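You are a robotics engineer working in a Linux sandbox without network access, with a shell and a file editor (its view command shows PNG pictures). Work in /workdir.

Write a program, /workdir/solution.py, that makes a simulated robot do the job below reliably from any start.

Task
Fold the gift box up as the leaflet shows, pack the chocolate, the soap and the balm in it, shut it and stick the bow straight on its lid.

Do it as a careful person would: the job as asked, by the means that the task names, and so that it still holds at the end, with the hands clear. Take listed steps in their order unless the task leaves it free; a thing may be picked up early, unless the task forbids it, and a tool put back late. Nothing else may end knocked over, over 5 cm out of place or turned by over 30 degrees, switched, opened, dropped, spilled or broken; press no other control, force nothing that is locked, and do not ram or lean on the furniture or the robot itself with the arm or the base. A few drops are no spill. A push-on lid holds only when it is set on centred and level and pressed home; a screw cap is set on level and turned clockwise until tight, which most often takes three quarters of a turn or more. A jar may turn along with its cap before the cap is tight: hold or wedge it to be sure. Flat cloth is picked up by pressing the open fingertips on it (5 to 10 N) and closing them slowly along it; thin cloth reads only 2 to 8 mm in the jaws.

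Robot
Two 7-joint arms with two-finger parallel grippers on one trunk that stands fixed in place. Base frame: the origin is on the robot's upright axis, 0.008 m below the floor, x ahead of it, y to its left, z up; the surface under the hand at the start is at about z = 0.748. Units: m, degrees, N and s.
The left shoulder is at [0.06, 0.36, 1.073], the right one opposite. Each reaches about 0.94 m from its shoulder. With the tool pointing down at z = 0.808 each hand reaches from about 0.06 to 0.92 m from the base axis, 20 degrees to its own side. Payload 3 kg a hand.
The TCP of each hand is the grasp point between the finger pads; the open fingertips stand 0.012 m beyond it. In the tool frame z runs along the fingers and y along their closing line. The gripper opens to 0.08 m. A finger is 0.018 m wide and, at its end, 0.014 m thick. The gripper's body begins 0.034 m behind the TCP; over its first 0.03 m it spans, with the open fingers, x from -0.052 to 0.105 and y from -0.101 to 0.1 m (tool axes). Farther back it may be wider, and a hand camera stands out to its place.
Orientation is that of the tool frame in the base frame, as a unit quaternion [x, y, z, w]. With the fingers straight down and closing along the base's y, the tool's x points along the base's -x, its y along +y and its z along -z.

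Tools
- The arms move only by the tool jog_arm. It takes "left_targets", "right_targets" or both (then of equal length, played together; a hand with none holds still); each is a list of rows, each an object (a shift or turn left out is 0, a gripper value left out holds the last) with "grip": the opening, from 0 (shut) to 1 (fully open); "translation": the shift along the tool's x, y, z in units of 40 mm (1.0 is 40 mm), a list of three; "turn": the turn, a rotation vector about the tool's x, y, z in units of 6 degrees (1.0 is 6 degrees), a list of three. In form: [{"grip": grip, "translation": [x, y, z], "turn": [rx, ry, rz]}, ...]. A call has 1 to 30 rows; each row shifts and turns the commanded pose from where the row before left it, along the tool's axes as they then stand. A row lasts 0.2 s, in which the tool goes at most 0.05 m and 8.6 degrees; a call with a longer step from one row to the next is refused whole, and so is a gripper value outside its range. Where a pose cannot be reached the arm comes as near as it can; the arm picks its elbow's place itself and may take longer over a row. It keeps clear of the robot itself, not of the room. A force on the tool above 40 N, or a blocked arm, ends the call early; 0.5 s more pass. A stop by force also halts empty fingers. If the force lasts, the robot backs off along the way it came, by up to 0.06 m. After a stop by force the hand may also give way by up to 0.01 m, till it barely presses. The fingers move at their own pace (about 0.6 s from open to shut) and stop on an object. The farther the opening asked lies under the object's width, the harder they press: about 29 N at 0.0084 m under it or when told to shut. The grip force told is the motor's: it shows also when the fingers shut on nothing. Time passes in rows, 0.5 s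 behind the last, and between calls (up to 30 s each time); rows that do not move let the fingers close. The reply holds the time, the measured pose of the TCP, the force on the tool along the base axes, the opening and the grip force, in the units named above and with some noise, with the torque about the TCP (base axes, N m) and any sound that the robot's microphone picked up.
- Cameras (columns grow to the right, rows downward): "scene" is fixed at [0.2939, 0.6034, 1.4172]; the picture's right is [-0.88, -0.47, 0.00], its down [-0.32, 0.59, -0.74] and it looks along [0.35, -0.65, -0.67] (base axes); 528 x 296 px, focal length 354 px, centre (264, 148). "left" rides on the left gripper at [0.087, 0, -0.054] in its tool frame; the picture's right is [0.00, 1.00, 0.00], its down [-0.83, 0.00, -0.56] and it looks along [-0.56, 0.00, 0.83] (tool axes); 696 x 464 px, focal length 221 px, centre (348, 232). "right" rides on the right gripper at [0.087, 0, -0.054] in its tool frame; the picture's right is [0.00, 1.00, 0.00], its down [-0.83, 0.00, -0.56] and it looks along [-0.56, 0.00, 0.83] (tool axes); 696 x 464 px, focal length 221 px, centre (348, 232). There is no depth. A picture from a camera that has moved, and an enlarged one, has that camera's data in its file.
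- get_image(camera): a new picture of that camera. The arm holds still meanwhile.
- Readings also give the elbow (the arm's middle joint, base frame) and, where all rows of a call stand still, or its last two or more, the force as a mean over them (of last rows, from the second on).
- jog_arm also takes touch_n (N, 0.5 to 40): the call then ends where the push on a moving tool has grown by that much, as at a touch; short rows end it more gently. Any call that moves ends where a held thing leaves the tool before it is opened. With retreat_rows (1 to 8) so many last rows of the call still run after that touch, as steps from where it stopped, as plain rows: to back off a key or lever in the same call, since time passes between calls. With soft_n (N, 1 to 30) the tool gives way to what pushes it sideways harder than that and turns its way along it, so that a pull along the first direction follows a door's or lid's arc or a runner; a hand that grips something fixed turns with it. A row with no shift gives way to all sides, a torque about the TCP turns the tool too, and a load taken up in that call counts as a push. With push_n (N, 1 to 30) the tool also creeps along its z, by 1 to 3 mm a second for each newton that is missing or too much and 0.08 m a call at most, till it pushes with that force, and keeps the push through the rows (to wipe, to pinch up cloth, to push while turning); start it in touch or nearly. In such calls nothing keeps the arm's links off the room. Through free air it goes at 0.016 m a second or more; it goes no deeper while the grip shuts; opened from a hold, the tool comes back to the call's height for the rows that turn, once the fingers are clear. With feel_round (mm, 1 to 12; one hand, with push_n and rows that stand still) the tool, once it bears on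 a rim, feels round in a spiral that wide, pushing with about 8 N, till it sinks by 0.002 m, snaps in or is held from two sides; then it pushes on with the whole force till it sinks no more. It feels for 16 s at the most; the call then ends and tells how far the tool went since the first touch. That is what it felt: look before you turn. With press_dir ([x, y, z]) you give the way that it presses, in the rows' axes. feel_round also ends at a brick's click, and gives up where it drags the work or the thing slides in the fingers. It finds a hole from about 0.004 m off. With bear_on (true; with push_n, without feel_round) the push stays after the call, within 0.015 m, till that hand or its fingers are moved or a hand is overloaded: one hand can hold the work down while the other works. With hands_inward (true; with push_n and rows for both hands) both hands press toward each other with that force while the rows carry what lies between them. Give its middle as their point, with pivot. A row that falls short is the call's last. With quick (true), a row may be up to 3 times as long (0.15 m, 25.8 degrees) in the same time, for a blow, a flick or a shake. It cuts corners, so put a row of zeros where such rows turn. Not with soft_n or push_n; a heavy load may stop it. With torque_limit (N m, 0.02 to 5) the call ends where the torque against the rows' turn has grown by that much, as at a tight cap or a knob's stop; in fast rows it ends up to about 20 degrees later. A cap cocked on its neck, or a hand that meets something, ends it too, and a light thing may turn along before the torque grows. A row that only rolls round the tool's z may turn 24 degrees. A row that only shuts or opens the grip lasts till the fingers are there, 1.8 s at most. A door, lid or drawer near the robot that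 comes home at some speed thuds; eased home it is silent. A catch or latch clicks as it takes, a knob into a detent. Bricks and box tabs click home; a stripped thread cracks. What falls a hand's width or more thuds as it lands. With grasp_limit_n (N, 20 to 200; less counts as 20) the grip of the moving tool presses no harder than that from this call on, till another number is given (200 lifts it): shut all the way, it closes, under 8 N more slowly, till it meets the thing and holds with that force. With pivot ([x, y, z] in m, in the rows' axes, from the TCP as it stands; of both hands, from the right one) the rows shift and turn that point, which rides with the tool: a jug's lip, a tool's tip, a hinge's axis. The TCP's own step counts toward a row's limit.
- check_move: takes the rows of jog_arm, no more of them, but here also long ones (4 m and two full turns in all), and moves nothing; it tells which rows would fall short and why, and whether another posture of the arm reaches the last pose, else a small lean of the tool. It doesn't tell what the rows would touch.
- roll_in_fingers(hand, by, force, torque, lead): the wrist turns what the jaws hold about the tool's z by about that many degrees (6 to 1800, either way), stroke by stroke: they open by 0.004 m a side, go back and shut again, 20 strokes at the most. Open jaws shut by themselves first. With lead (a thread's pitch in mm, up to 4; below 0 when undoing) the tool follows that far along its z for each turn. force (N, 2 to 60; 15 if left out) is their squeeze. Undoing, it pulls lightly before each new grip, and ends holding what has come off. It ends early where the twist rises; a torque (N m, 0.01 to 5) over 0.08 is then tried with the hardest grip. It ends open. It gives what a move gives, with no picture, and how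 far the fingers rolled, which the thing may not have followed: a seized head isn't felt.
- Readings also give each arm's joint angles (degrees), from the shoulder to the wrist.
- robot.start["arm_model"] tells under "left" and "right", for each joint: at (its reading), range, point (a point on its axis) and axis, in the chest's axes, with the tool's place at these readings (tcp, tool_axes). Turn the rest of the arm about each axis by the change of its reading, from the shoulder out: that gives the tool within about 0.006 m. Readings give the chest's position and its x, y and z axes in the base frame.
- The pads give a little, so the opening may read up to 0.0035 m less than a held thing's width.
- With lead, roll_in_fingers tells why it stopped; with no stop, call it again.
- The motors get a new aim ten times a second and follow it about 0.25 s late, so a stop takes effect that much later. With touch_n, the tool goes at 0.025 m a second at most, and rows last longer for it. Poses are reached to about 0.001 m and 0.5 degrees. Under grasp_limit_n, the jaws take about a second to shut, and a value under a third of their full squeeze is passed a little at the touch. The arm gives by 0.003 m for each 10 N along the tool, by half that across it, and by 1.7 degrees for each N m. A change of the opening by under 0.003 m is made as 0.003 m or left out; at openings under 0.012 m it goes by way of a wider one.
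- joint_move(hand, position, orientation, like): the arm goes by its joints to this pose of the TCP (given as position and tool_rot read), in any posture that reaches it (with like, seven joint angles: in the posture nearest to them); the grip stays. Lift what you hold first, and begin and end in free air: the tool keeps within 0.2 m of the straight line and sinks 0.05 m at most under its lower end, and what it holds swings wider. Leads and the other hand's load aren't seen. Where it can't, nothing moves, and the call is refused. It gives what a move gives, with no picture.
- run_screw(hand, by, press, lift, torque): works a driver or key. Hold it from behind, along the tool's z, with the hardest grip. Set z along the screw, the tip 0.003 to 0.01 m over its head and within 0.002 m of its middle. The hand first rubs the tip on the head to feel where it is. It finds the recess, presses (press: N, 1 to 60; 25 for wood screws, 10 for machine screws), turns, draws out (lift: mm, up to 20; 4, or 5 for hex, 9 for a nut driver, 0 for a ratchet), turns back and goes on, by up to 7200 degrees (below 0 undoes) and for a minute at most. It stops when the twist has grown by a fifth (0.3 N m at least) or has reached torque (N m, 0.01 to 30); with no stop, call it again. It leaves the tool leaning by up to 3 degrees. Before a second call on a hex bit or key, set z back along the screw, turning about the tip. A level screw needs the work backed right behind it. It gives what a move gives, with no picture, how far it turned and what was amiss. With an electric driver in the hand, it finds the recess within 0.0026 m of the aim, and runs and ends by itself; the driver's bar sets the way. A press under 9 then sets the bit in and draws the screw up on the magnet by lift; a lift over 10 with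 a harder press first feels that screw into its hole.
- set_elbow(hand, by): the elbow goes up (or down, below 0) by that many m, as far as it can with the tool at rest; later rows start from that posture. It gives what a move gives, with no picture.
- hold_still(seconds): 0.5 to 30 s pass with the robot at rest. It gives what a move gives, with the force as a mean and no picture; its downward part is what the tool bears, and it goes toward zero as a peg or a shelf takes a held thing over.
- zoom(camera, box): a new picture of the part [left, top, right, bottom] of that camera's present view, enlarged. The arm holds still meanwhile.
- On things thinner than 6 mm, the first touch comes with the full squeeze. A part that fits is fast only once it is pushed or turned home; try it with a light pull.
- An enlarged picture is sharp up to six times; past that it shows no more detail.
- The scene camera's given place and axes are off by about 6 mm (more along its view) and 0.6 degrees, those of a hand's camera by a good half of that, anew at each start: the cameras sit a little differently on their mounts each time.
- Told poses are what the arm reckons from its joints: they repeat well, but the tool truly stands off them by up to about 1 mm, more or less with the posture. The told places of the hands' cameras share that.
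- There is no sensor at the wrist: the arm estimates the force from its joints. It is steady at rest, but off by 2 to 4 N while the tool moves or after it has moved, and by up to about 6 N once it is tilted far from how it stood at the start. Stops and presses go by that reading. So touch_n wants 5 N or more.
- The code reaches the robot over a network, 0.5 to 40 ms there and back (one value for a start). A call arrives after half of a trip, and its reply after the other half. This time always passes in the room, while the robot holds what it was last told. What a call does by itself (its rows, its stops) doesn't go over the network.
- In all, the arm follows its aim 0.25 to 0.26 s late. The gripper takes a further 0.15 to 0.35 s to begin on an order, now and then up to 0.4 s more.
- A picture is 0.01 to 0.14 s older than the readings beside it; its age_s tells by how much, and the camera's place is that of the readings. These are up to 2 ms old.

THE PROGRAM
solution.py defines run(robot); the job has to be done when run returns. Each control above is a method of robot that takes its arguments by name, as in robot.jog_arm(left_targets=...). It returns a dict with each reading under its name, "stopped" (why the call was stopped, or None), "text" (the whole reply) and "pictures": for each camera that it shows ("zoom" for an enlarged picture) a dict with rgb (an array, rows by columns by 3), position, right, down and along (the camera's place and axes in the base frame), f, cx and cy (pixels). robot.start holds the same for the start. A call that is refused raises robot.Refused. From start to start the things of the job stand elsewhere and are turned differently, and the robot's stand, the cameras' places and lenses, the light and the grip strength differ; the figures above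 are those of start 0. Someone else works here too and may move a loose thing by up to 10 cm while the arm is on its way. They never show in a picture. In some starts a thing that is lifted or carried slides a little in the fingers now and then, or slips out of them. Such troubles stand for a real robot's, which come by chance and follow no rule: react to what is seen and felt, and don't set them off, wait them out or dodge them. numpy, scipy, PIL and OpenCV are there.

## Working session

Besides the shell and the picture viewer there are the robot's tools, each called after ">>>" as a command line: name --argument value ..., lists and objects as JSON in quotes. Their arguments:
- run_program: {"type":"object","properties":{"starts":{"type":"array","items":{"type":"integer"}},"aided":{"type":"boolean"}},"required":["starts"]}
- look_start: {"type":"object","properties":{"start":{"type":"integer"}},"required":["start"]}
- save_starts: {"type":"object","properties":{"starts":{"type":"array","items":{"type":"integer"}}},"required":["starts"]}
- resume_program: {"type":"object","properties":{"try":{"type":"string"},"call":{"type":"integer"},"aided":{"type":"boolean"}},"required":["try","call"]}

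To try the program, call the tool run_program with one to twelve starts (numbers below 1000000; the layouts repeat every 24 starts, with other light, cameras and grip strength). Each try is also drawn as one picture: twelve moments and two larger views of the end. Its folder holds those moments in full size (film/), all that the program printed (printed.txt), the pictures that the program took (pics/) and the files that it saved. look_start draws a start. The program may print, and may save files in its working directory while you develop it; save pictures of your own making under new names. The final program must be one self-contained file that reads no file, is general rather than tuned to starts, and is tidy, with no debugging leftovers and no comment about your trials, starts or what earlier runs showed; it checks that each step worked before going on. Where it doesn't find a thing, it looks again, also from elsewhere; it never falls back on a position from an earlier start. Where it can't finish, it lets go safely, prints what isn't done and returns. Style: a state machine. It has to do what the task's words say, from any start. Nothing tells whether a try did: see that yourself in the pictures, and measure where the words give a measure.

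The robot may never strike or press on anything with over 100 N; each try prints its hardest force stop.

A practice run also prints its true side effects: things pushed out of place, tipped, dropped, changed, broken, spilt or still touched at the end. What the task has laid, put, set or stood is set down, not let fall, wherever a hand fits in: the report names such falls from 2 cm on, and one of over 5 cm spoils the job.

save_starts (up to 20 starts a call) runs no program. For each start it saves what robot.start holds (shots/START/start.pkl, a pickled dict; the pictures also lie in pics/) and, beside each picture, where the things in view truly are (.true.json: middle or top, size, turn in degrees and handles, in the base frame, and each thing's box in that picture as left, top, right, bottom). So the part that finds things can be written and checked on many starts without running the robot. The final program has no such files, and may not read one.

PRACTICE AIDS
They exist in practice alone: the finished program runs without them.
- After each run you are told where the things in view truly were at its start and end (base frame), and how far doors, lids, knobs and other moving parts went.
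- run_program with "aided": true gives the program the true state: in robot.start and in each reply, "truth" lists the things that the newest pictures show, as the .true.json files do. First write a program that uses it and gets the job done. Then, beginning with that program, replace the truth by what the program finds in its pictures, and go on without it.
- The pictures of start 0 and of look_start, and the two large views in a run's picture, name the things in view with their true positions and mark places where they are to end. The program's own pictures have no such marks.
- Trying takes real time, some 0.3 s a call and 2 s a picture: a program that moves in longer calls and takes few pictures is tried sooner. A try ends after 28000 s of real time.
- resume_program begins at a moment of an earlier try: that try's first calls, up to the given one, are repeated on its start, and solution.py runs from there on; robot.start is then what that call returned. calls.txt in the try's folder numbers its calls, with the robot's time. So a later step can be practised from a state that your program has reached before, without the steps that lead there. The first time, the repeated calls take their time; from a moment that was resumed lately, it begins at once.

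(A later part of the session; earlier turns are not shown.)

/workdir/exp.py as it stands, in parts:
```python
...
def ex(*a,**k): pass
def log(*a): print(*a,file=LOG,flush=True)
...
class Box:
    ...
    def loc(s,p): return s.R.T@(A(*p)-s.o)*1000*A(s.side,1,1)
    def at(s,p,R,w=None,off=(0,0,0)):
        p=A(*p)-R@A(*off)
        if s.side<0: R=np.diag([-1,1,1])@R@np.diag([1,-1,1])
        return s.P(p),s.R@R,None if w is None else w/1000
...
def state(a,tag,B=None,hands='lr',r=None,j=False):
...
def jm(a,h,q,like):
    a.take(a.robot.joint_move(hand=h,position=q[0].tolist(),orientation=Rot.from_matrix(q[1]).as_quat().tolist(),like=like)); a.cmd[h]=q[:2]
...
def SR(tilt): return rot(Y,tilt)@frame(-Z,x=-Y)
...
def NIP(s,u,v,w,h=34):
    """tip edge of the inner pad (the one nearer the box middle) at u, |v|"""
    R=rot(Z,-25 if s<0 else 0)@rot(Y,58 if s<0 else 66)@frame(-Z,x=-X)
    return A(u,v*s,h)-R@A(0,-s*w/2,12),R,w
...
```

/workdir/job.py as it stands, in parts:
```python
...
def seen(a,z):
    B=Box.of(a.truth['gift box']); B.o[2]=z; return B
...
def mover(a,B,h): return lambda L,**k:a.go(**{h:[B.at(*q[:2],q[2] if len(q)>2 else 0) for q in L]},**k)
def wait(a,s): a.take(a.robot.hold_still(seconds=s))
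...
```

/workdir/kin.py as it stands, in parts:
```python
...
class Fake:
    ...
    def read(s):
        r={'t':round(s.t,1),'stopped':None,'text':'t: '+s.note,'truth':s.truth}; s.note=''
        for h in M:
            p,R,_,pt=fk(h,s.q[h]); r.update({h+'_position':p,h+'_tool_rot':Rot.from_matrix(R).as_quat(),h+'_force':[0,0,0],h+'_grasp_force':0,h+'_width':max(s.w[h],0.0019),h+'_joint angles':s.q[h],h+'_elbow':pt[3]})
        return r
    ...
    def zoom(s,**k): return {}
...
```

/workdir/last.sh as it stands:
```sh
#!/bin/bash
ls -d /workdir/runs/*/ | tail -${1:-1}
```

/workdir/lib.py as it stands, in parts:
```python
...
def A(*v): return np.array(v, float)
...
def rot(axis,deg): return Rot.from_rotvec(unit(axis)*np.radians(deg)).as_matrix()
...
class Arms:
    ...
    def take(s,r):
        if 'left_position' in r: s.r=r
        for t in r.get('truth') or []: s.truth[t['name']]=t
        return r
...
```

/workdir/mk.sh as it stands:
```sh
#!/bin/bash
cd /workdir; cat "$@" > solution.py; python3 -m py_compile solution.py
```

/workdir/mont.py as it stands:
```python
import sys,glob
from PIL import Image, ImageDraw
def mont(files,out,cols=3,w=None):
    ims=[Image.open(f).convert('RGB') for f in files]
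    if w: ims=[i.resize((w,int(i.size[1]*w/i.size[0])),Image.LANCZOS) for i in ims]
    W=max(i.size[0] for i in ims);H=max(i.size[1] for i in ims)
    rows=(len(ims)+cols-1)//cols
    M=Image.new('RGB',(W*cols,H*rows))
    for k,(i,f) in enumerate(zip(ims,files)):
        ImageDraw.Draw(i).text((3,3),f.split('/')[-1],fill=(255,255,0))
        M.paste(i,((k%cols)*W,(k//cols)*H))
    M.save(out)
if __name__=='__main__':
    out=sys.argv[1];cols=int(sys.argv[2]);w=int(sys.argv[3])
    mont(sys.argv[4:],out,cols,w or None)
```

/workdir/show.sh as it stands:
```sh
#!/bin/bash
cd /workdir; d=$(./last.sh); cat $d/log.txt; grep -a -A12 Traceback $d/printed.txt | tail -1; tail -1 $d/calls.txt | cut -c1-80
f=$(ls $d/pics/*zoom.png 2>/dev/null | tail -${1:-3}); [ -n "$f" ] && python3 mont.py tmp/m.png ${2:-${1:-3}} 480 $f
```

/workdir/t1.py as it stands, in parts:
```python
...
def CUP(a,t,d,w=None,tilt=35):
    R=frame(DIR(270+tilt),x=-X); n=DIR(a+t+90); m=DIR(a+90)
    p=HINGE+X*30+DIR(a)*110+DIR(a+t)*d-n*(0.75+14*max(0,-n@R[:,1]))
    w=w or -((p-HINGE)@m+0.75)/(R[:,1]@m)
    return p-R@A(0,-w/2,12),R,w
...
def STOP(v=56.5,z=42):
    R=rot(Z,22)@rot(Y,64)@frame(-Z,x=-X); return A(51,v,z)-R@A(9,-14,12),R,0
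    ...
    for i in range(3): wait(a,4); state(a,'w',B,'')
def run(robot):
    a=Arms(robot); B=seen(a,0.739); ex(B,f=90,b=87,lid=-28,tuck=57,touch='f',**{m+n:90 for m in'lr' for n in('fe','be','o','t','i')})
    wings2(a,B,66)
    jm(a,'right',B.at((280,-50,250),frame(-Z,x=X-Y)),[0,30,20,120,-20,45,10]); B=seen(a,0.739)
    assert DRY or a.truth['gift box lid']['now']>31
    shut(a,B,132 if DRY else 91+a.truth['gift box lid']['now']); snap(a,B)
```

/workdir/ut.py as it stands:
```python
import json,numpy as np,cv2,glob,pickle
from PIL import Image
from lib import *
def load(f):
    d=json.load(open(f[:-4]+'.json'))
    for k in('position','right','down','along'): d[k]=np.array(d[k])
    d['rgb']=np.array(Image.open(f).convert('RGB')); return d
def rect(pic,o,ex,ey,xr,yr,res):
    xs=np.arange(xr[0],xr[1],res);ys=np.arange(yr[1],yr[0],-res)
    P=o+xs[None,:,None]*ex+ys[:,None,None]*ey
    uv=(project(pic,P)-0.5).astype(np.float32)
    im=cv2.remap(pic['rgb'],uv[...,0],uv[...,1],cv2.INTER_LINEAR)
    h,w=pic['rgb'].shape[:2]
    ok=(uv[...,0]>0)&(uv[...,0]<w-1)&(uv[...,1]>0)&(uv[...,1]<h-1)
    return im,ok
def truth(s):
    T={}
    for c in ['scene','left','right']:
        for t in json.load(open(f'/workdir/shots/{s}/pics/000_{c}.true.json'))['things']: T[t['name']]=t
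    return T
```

View /workdir/tmp/m.png

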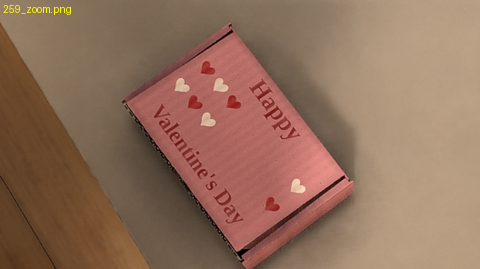

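```bash
cd /workdir && cp t1.py t1_051.py
python3 -c "
import ut
for n,t in ut.truth(19).items():
    if not n.startswith('gift box ') or 'inside' in n: print(t)
import json; d=json.load(open('shots/19/pics/000_scene.true.json')); print({k:v for k,v in d.items() if k!='things'})"
```

```text
{'name': 'gift box', 'centre': [0.6, 0.074, 0.739], 'size': [0.171, 0.112, 0.002], 'yaw': -84.0, 'tilt': 0, 'foot_top_z': [0.738, 0.74], 'box': [485, 205, 600, 261]}
{'name': 'chocolate', 'centre': [0.636, -0.328, 0.754], 'size': [0.042, 0.085, 0.016], 'yaw': -71.0, 'tilt': 0, 'foot_top_z': [0.746, 0.762], 'box': [312, 233, 347, 274]}
{'name': 'gift box inside', 'top': [0.604, 0.075, 0.74], 'size': [0.132, 0.086], 'yaw': -84.0}
{'name': 'soap', 'centre': [0.594, -0.251, 0.755], 'size': [0.054, 0.049, 0.018], 'yaw': -71.0, 'tilt': 0, 'foot_top_z': [0.746, 0.764], 'box': [358, 225, 387, 252]}
{'name': 'balm', 'centre': [0.684, -0.221, 0.754], 'size': [0.046, 0.046, 0.017], 'yaw': -71.0, 'tilt': 0, 'foot_top_z': [0.746, 0.763], 'box': [372, 262, 394, 282]}
{'name': 'bow', 'centre': [0.779, -0.266, 0.757], 'size': [0.047, 0.047, 0.022], 'yaw': -71.0, 'tilt': 0, 'foot_top_z': [0.746, 0.768], 'box': [350, 294, 369, 309]}
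{'time_s': 0.0}
```

```bash
cd /workdir && python3 - <<'E'
s=open('/workdir/t1.py').read()
s=s[:s.index('def run')]+'''def run(robot):
    a=Arms(robot); B=seen(a,0.739); ex(B,off=1)
    def bow(tag):
        t=a.truth['bow']; state(a,tag,B,'r'); log('   ',np.round(B.loc(t['centre'])),t['yaw'],t['tilt'],t['foot_top_z'],a.r['right_grasp_force']); return Box(A(*t['centre']),t['yaw'])
    I=bow('0'); R=SR(0); jm(a,'right',I.at((0,0,160),R),[20,45,0,90,0,45,0])
    go=mover(a,I,'right'); go([(A(0,45,45),R,70)]); a.take(robot.zoom(camera='right',box=[198,40,498,240])); go([(A(0,0,35),R,70)]); I=bow('hover'); go=mover(a,I,'right')
    go([(A(0,0,35),R,70)]); go([(A(0,0,6),R,70)],touch_n=8); bow('down')
    for w in(48,44,41,38): go([(A(0,0,6),R,w)],grasp_limit_n=20); bow(f'w{w}')
    for z in(9,14,30): go([(A(0,0,z),R,38)],step=0.004); bow(f'z{z}')
    Rb=rot(X,-7)@R; a.go(right=[I.at((0,0,130),R,38),B.at((21,0,140),Rb,38),B.at((21,0,95),Rb,38)],step=0.03); bow('over'); go=mover(a,B,'right')
    go([(A(21,0,75),Rb,38)],touch_n=7); bow('touch'); wait(a,2); bow('w')
    z=B.loc(a.r['right_position'])[2]; go([(A(21,0,z),Rb,70)]); bow('open')
    go([(A(40,0,z),Rb,70)],step=0.005); bow('shove'); go([(A(40,0,150),Rb,70),(A(30,60,140),R,70)]); a.take(robot.get_image(camera='right'))
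'''
open('/workdir/t1.py','w').write(s)
E
./mk.sh lib.py exp.py job.py t1.py
```

```text
(no output)
```

>>> resume_program --try "051_start19" --call 204 --aided true

```text
start 19: the program ran to its end; ended at 449 s after 20 calls; force stops 0; side effects: none; picture: runs/052_start19/film.png
truly, at the start (base frame, m): gift box middle [0.6, 0.074, 0.739], turned -84.0 degrees; chocolate middle [0.636, -0.328, 0.754], turned -71.0 degrees; gift box inside top [0.604, 0.075, 0.74], turned -84.0 degrees; soap middle [0.594, -0.251, 0.755], turned -71.0 degrees; balm middle [0.684, -0.221, 0.754], turned -71.0 degrees; bow middle [0.779, -0.266, 0.757], turned -71.0 degrees; gift box front wall middle [0.515, 0.065, 0.739], turned to 0.0 degrees (shut 90.0, open 0.0); gift box left front ear middle [0.505, 0.173, 0.739], turned to -0.0 degrees (shut 90.0, open 0.0); gift box left outer wall middle [0.588, 0.19, 0.739], turned to -0.0 degrees (shut 90.0, open 0.0); gift box left wall top middle [0.584, 0.222, 0.739], turned to 0.0 degrees (shut 90.0, open 0.0); gift box back wall middle [0.686, 0.083, 0.739], turned to -0.0 degrees (shut 90.0, open 0.0); gift box right front ear middle [0.528, -0.042, 0.739], turned to -0.0 degrees (shut 90.0, open 0.0); gift box left inner wall middle [0.581, 0.254, 0.739], turned to 0.0 degrees (shut 90.0, open 0.0); gift box left back ear middle [0.673, 0.191, 0.739], turned to 0.0 degrees (shut 90.0, open 0.0); gift box right outer wall middle [0.612, -0.041, 0.739], turned to -0.0 degrees (shut 90.0, open 0.0); gift box right wall top middle [0.616, -0.073, 0.739], turned to 0.0 degrees (shut 90.0, open 0.0)
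truly, at the end (base frame, m): gift box middle [0.598, 0.064, 0.739], turned -88.0 degrees; chocolate middle [0.603, 0.099, 0.748], turned -90.0 degrees; gift box inside top [0.602, 0.064, 0.74], turned -88.0 degrees; soap middle [0.569, 0.049, 0.749], turned -91.0 degrees; balm middle [0.624, 0.036, 0.748], turned -88.0 degrees; bow middle [0.6, 0.037, 0.818], turned -87.0 degrees; gift box lid middle [0.599, 0.064, 0.806], turned to 82.2 degrees (shut 90.0, open 0.0); gift box back wall middle [0.654, 0.066, 0.769], turned to 90.6 degrees (shut 90.0, open 0.0); gift box right wall top middle [0.6, -0.019, 0.799], turned to 88.8 degrees (shut 90.0, open 0.0); gift box right lid wing middle [0.597, -0.014, 0.784], turned to 88.8 degrees (shut 90.0, open 0.0); gift box right back ear middle [0.631, -0.019, 0.767], turned to 89.5 degrees (shut 90.0, open 0.0); gift box right inner wall middle [0.6, -0.017, 0.769], turned to 90.5 degrees (shut 90.0, open 0.0); gift box right outer wall middle [0.601, -0.022, 0.769], turned to 89.6 degrees (shut 90.0, open 0.0); gift box left wall top middle [0.596, 0.148, 0.799], turned to 94.5 degrees (shut 90.0, open 0.0); gift box tuck flap middle [0.545, 0.063, 0.786], turned to 96.3 degrees (shut 90.0, open 0.0); gift box right front ear middle [0.569, -0.02, 0.767], turned to 89.5 degrees (shut 90.0, open 0.0)
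truly, parts that move: gift box front wall turns from 90 (shut) to 0 (open) degrees: 0 at the start, 0 to 89.4 on the way, 89.4 at the end; gift box left front ear turns from 90 (shut) to 0 (open) degrees: -0 at the start, -0 to 89.5 on the way, 89.5 at the end; gift box left outer wall turns from 90 (shut) to 0 (open) degrees: -0 at the start, -0 to 89.6 on the way, 89.6 at the end; gift box left wall top turns from 90 (shut) to 0 (open) degrees: 0 at the start, 0 to 94.5 on the way, 94.5 at the end; gift box back wall turns from 90 (shut) to 0 (open) degrees: -0 at the start, -0 to 91.3 on the way, 90.6 at the end; gift box right front ear turns from 90 (shut) to 0 (open) degrees: -0 at the start, -0 to 89.5 on the way, 89.5 at the end; gift box left inner wall turns from 90 (shut) to 0 (open) degrees: 0 at the start, 0 to 84.8 on the way, 84.8 at the end; gift box left back ear turns from 90 (shut) to 0 (open) degrees: 0 at the start, 0 to 89.5 on the way, 89.5 at the end
```

```bash
cd /workdir && ./show.sh 1 | paste - -; d=$(./last.sh); python3 mont.py tmp/m.png 2 640 $(ls $d/pics/*.png | tail -2)
```

```text
0 421.2 b=91 lbe=90 li=85 lw=89 lo=90 lt=94 rfe=90 ri=90 rw=89 ro=90 rt=89 | 0,0,0 y0 t0 R[198.4,-102.8,239.8]F[0,0,1]w0.0	    [339. 168.  18.] -71.0 0 [0.746, 0.768] 20.0
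hover 427.4 lfe=90 lid=82 rbe=90 | 0,0,0 y0 t0 R[338.9,168.4,53.1]F[-1,0,-2]w69.9	    [339. 168.  18.] -71.0 0 [0.746, 0.768] 0.1
down 429.7  | 0,0,0 y0 t0 R[338.7,168.5,24.1]F[0,-1,0]w69.9	    [339. 168.  18.] -71.0 0 [0.746, 0.768] 0.0
w48 431.2  | 0,0,0 y0 t0 R[338.7,168.6,24.1]F[0,0,0]w47.8	    [339. 168.  18.] -71.0 0 [0.746, 0.768] 0.1
w44 432.4  | 0,0,0 y0 t0 R[338.6,168.5,24.1]F[-1,-1,0]w45.9	    [339. 168.  18.] -71.0 0 [0.746, 0.768] 18.5
w41 433.1  | 0,0,0 y0 t0 R[338.6,168.5,24.1]F[-1,-1,0]w45.9	    [339. 168.  18.] -71.0 0 [0.746, 0.768] 18.9
w38 433.9  | 0,0,0 y0 t0 R[338.6,168.5,24.1]F[0,-1,0]w45.9	    [339. 168.  18.] -71.0 0 [0.746, 0.768] 18.8
z9 434.6  | 0,0,0 y0 t0 R[338.6,168.6,27.1]F[-1,-1,-1]w45.9	    [339. 168.  21.] -71.0 0 [0.749, 0.771] 18.7
z14 435.5  | 0,0,0 y0 t0 R[338.7,168.6,31.9]F[-1,-1,-1]w45.9	    [339. 168.  26.] -71.0 0 [0.754, 0.776] 18.9
z30 436.8  | 0,0,0 y0 t0 R[339.0,168.4,47.8]F[0,0,-1]w45.9	    [339. 168.  42.] -71.0 0 [0.769, 0.792] 18.8
over 440.9 f=89 tuck=97 | 0,0,0 y0 t0 R[20.7,0.6,95.5]F[0,-1,0]w45.9	    [21. -1. 90.] -89.0 7 [0.814, 0.843] 18.3
touch 442.2  | 0,0,0 y0 t0 R[20.8,0.7,85.0]F[0,0,0]w45.9 TOUCH	    [21. -1. 79.] -89.0 7 [0.804, 0.832] 18.8
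w 444.7  | 0,0,0 y0 t0 R[20.8,0.7,85.0]F[0,0,1]w45.9	    [21. -1. 79.] -89.0 7 [0.804, 0.832] 19.0
open 445.9  | 0,0,0 y0 t0 R[20.8,-0.6,85.2]F[0,-1,0]w69.9	    [21. -1. 79.] -89.0 7 [0.804, 0.832] 0.0
shove 447.2  | 3,-1,0 y0 t0 R[40.8,-0.4,85.2]F[0,0,0]w69.9	    [30. -0. 79.] -87.0 7 [0.804, 0.832] 0.0
224 448.7 s get_image	
```

View /workdir/tmp/m.png

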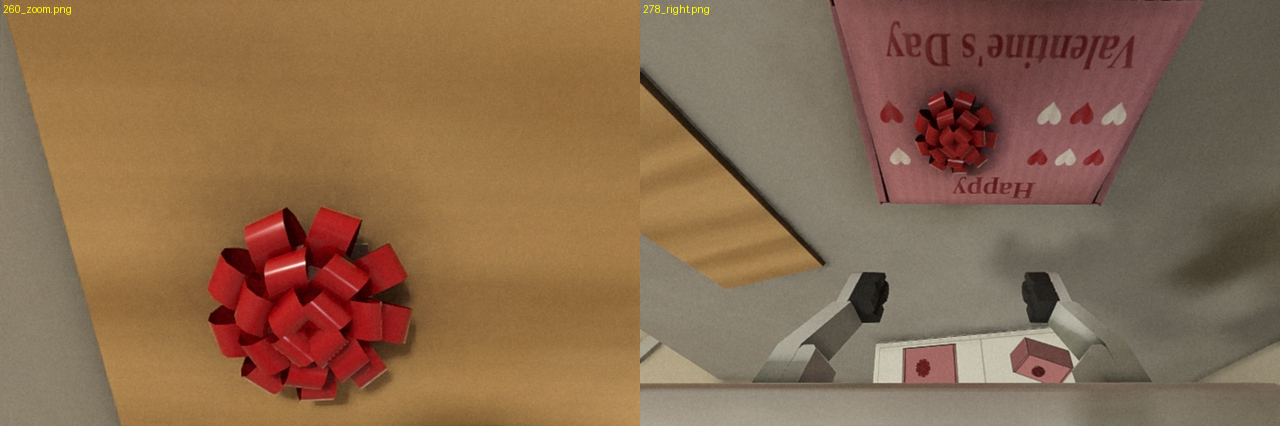

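```bash
cd /workdir && python3 - <<'E'
s=open('/workdir/t1.py').read()
s=s[:s.index("    I=bow('0')")]+'''    R=SR(0); Rb=rot(X,-7)@R; go=mover(a,B,'right')
    go([(A(21,0,80.5),Rb,38)],step=0.002); bow('press'); wait(a,3); bow('w'); z=85
    go([(A(21,0,z),Rb,38)]); go([(A(21,0,z),Rb,70)]); bow('open')
    go([(A(50,0,z),Rb,70)],step=0.005); bow('shove'); go([(A(10,0,z),Rb,70)],step=0.005); bow('shove')
    go([(A(21,0,130),Rb,70),(A(21,125,100),R,70),(A(21,125,50),R,70)]); go([(A(21,125,130),R,70),(A(21,-40,130),R,70),(A(21,-75,70),rot(X,40)@R,70)]);a.take(robot.zoom(camera='right',box=[248,60,448,200]))
'''
open('/workdir/t1.py','w').write(s)
E
./mk.sh lib.py exp.py job.py t1.py; grep " 444.7 " runs/052*/calls.txt
```

```text
220 444.7 s hold_still
```

>>> resume_program --try "052_start19" --call 220 --aided true

```text
start 19: the program crashed; ended at 445 s after 0 calls; force stops 0; side effects: gift bow is still touched; picture: runs/053_start19/film.png
truly, at the start (base frame, m): gift box middle [0.6, 0.074, 0.739], turned -84.0 degrees; chocolate middle [0.636, -0.328, 0.754], turned -71.0 degrees; gift box inside top [0.604, 0.075, 0.74], turned -84.0 degrees; soap middle [0.594, -0.251, 0.755], turned -71.0 degrees; balm middle [0.684, -0.221, 0.754], turned -71.0 degrees; bow middle [0.779, -0.266, 0.757], turned -71.0 degrees; gift box front wall middle [0.515, 0.065, 0.739], turned to 0.0 degrees (shut 90.0, open 0.0); gift box left front ear middle [0.505, 0.173, 0.739], turned to -0.0 degrees (shut 90.0, open 0.0); gift box left outer wall middle [0.588, 0.19, 0.739], turned to -0.0 degrees (shut 90.0, open 0.0); gift box left wall top middle [0.584, 0.222, 0.739], turned to 0.0 degrees (shut 90.0, open 0.0); gift box back wall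 middle [0.686, 0.083, 0.739], turned to -0.0 degrees (shut 90.0, open 0.0); gift box right front ear middle [0.528, -0.042, 0.739], turned to -0.0 degrees (shut 90.0, open 0.0); gift box left inner wall middle [0.581, 0.254, 0.739], turned to 0.0 degrees (shut 90.0, open 0.0); gift box left back ear middle [0.673, 0.191, 0.739], turned to 0.0 degrees (shut 90.0, open 0.0); gift box right outer wall middle [0.612, -0.041, 0.739], turned to -0.0 degrees (shut 90.0, open 0.0); gift box right wall top middle [0.616, -0.073, 0.739], turned to 0.0 degrees (shut 90.0, open 0.0)
truly, at the end (base frame, m): bow middle [0.599, 0.046, 0.818], turned -89.0 degrees; gift box lid middle [0.6, 0.067, 0.806], turned to 82.2 degrees (shut 90.0, open 0.0); gift box right wall top middle [0.601, -0.016, 0.799], turned to 88.8 degrees (shut 90.0, open 0.0); gift box right lid wing middle [0.597, -0.011, 0.784], turned to 88.8 degrees (shut 90.0, open 0.0); gift box tuck flap middle [0.545, 0.066, 0.786], turned to 96.3 degrees (shut 90.0, open 0.0); gift box back wall middle [0.654, 0.069, 0.769], turned to 90.6 degrees (shut 90.0, open 0.0); gift box right inner wall middle [0.601, -0.014, 0.769], turned to 90.5 degrees (shut 90.0, open 0.0); gift box front wall middle [0.542, 0.066, 0.768], turned to 89.4 degrees (shut 90.0, open 0.0); gift box right outer wall middle [0.601, -0.019, 0.769], turned to 89.6 degrees (shut 90.0, open 0.0); gift box right front ear middle [0.569, -0.017, 0.767], turned to 89.5 degrees (shut 90.0, open 0.0); gift box left lid wing middle [0.593, 0.145, 0.784], turned to 88.8 degrees (shut 90.0, open 0.0); gift box left wall top middle [0.596, 0.151, 0.799], turned to 94.5 degrees (shut 90.0, open 0.0); gift box left inner wall middle [0.596, 0.148, 0.769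], turned to 84.8 degrees (shut 90.0, open 0.0); gift box left outer wall middle [0.596, 0.153, 0.769], turned to 89.6 degrees (shut 90.0, open 0.0); gift box left front ear middle [0.565, 0.15, 0.767], turned to 89.5 degrees (shut 90.0, open 0.0); gift board middle [0.689, -0.265, 0.742], turned -71.0 degrees
truly, parts that move: gift box front wall turns from 90 (shut) to 0 (open) degrees: 0 at the start, 0 to 89.4 on the way, 89.4 at the end; gift box left front ear turns from 90 (shut) to 0 (open) degrees: -0 at the start, -0 to 89.5 on the way, 89.5 at the end; gift box left outer wall turns from 90 (shut) to 0 (open) degrees: -0 at the start, -0 to 89.6 on the way, 89.6 at the end; gift box left wall top turns from 90 (shut) to 0 (open) degrees: 0 at the start, 0 to 94.5 on the way, 94.5 at the end; gift box back wall turns from 90 (shut) to 0 (open) degrees: -0 at the start, -0 to 91 on the way, 90.6 at the end; gift box right front ear turns from 90 (shut) to 0 (open) degrees: -0 at the start, -0 to 89.5 on the way, 89.5 at the end; gift box left inner wall turns from 90 (shut) to 0 (open) degrees: 0 at the start, 0 to 84.8 on the way, 84.8 at the end; gift box left back ear turns from 90 (shut) to 0 (open) degrees: 0 at the start, 0 to 0 on the way, 0 at the end
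Traceback (most recent call last):
  File "solution.py", line 303, in run
    a=Arms(robot); B=seen(a,0.739); ex(B,off=1)
                     ~~~~^^^^^^^^^
  File "solution.py", line 165, in seen
    B=Box.of(a.truth['gift box']); B.o[2]=z; return B
             ~~~~~~~^^^^^^^^^^^^
KeyError: 'gift box'
```

```bash
cd /workdir && ./show.sh 1 | paste - -
```

```text
KeyError: 'gift box'	220 444.7 s hold_still
```

View /workdir/tmp/m.png

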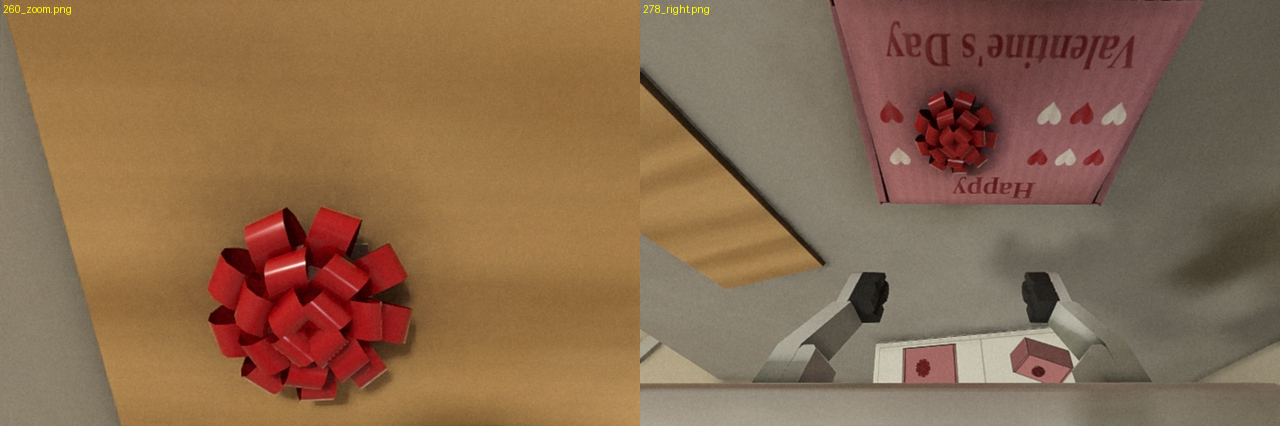

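```bash
cd /workdir && sed -i 's/a=Arms(robot); B=seen(a,0.739); ex(B,off=1)/a=Arms(robot); B=Box(A(0.599,0.067,0.739),-88)/' t1.py; ./mk.sh lib.py exp.py job.py t1.py
```

```text
(no output)
```

>>> resume_program --try "052_start19" --call 220 --aided true

```text
start 19: the program ran to its end; ended at 460 s after 9 calls; force stops 0; side effects: none; picture: runs/054_start19/film.png
truly, at the start (base frame, m): gift box middle [0.6, 0.074, 0.739], turned -84.0 degrees; chocolate middle [0.636, -0.328, 0.754], turned -71.0 degrees; gift box inside top [0.604, 0.075, 0.74], turned -84.0 degrees; soap middle [0.594, -0.251, 0.755], turned -71.0 degrees; balm middle [0.684, -0.221, 0.754], turned -71.0 degrees; bow middle [0.779, -0.266, 0.757], turned -71.0 degrees; gift box front wall middle [0.515, 0.065, 0.739], turned to 0.0 degrees (shut 90.0, open 0.0); gift box left front ear middle [0.505, 0.173, 0.739], turned to -0.0 degrees (shut 90.0, open 0.0); gift box left outer wall middle [0.588, 0.19, 0.739], turned to -0.0 degrees (shut 90.0, open 0.0); gift box left wall top middle [0.584, 0.222, 0.739], turned to 0.0 degrees (shut 90.0, open 0.0); gift box back wall middle [0.686, 0.083, 0.739], turned to -0.0 degrees (shut 90.0, open 0.0); gift box right front ear middle [0.528, -0.042, 0.739], turned to -0.0 degrees (shut 90.0, open 0.0); gift box left inner wall middle [0.581, 0.254, 0.739], turned to 0.0 degrees (shut 90.0, open 0.0); gift box left back ear middle [0.673, 0.191, 0.739], turned to 0.0 degrees (shut 90.0, open 0.0); gift box right outer wall middle [0.612, -0.041, 0.739], turned to -0.0 degrees (shut 90.0, open 0.0); gift box right wall top middle [0.616, -0.073, 0.739], turned to 0.0 degrees (shut 90.0, open 0.0)
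truly, at the end (base frame, m): gift box middle [0.598, 0.063, 0.739], turned -88.0 degrees; bow middle [0.601, 0.046, 0.818], turned -91.0 degrees; gift box tuck flap middle [0.544, 0.062, 0.786], turned to 96.8 degrees (shut 90.0, open 0.0); gift box front wall middle [0.542, 0.062, 0.768], turned to 89.1 degrees (shut 90.0, open 0.0); gift box lid middle [0.599, 0.063, 0.806], turned to 81.6 degrees (shut 90.0, open 0.0); gift box right lid wing middle [0.596, -0.015, 0.784], turned to 88.8 degrees (shut 90.0, open 0.0); gift box right wall top middle [0.6, -0.02, 0.799], turned to 88.8 degrees (shut 90.0, open 0.0); gift box right outer wall middle [0.601, -0.023, 0.769], turned to 89.6 degrees (shut 90.0, open 0.0); gift box left lid wing middle [0.592, 0.141, 0.784], turned to 88.8 degrees (shut 90.0, open 0.0); gift box left wall top middle [0.596, 0.147, 0.799], turned to 94.5 degrees (shut 90.0, open 0.0); gift box left outer wall middle [0.596, 0.149, 0.769], turned to 89.6 degrees (shut 90.0, open 0.0); gift box back wall middle [0.654, 0.065, 0.769], turned to 91.1 degrees (shut 90.0, open 0.0); gift board middle [0.689, -0.265, 0.742], turned -71.0 degrees; leaflet middle [1.074, 0.112, 0.87], turned -78.0 degrees
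truly, parts that move: gift box front wall turns from 90 (shut) to 0 (open) degrees: 0 at the start, 0 to 89.4 on the way, 89.1 at the end; gift box left front ear turns from 90 (shut) to 0 (open) degrees: -0 at the start, -0 to 89.5 on the way, 89.5 at the end; gift box left outer wall turns from 90 (shut) to 0 (open) degrees: -0 at the start, -0 to 89.6 on the way, 89.6 at the end; gift box left wall top turns from 90 (shut) to 0 (open) degrees: 0 at the start, 0 to 94.5 on the way, 94.5 at the end; gift box back wall turns from 90 (shut) to 0 (open) degrees: -0 at the start, -0 to 91.1 on the way, 91.1 at the end; gift box right front ear turns from 90 (shut) to 0 (open) degrees: -0 at the start, -0 to 89.5 on the way, 89.5 at the end; gift box left inner wall turns from 90 (shut) to 0 (open) degrees: 0 at the start, 0 to 84.8 on the way, 84.8 at the end; gift box left back ear turns from 90 (shut) to 0 (open) degrees: 0 at the start, 0 to 0 on the way, 0 at the end
```

```bash
cd /workdir && ./show.sh 1 | paste - -
```

```text
press 445.8 b=91 f=89 lfe=90 li=85 lw=89 lo=90 lt=94 lid=82 rfe=90 ri=90 rw=89 ro=90 rt=89 tuck=96 | None R[20.9,0.4,85.1]F[0,-2,10]w45.9	    [21. -1. 79.] -89.0 7 [0.804, 0.832] 18.6
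w 449.3  | None R[20.9,0.5,85.1]F[0,-1,9]w45.9	    [21. -1. 79.] -89.0 7 [0.804, 0.832] 18.4
open 451.1  | None R[21.4,0.2,85.2]F[0,0,0]w69.9	    [22. -2. 79.] -89.0 7 [0.804, 0.832] 0.0
shove 452.8  | None R[50.0,-0.4,84.9]F[-1,1,-1]w69.9	    [38.  2. 79.] -85.0 7 [0.804, 0.832] 0.1
shove 454.9  | None R[10.4,-0.2,84.8]F[1,0,-1]w69.9	    [22.  6. 78.] -91.0 7 [0.803, 0.832] 0.0
229 460.1 s zoom	
```

```bash
cd /workdir && ls
```

```text
__pycache__
dry.py
exp.py
geo.py
job.py
kin.py
last.sh
lib.py
mk.sh
mont.py
pics
runs
shots
show.sh
solution.py
st.py
start0
t1.py
t1_045.py
t1_051.py
t_side.py
tmp
ut.py
```

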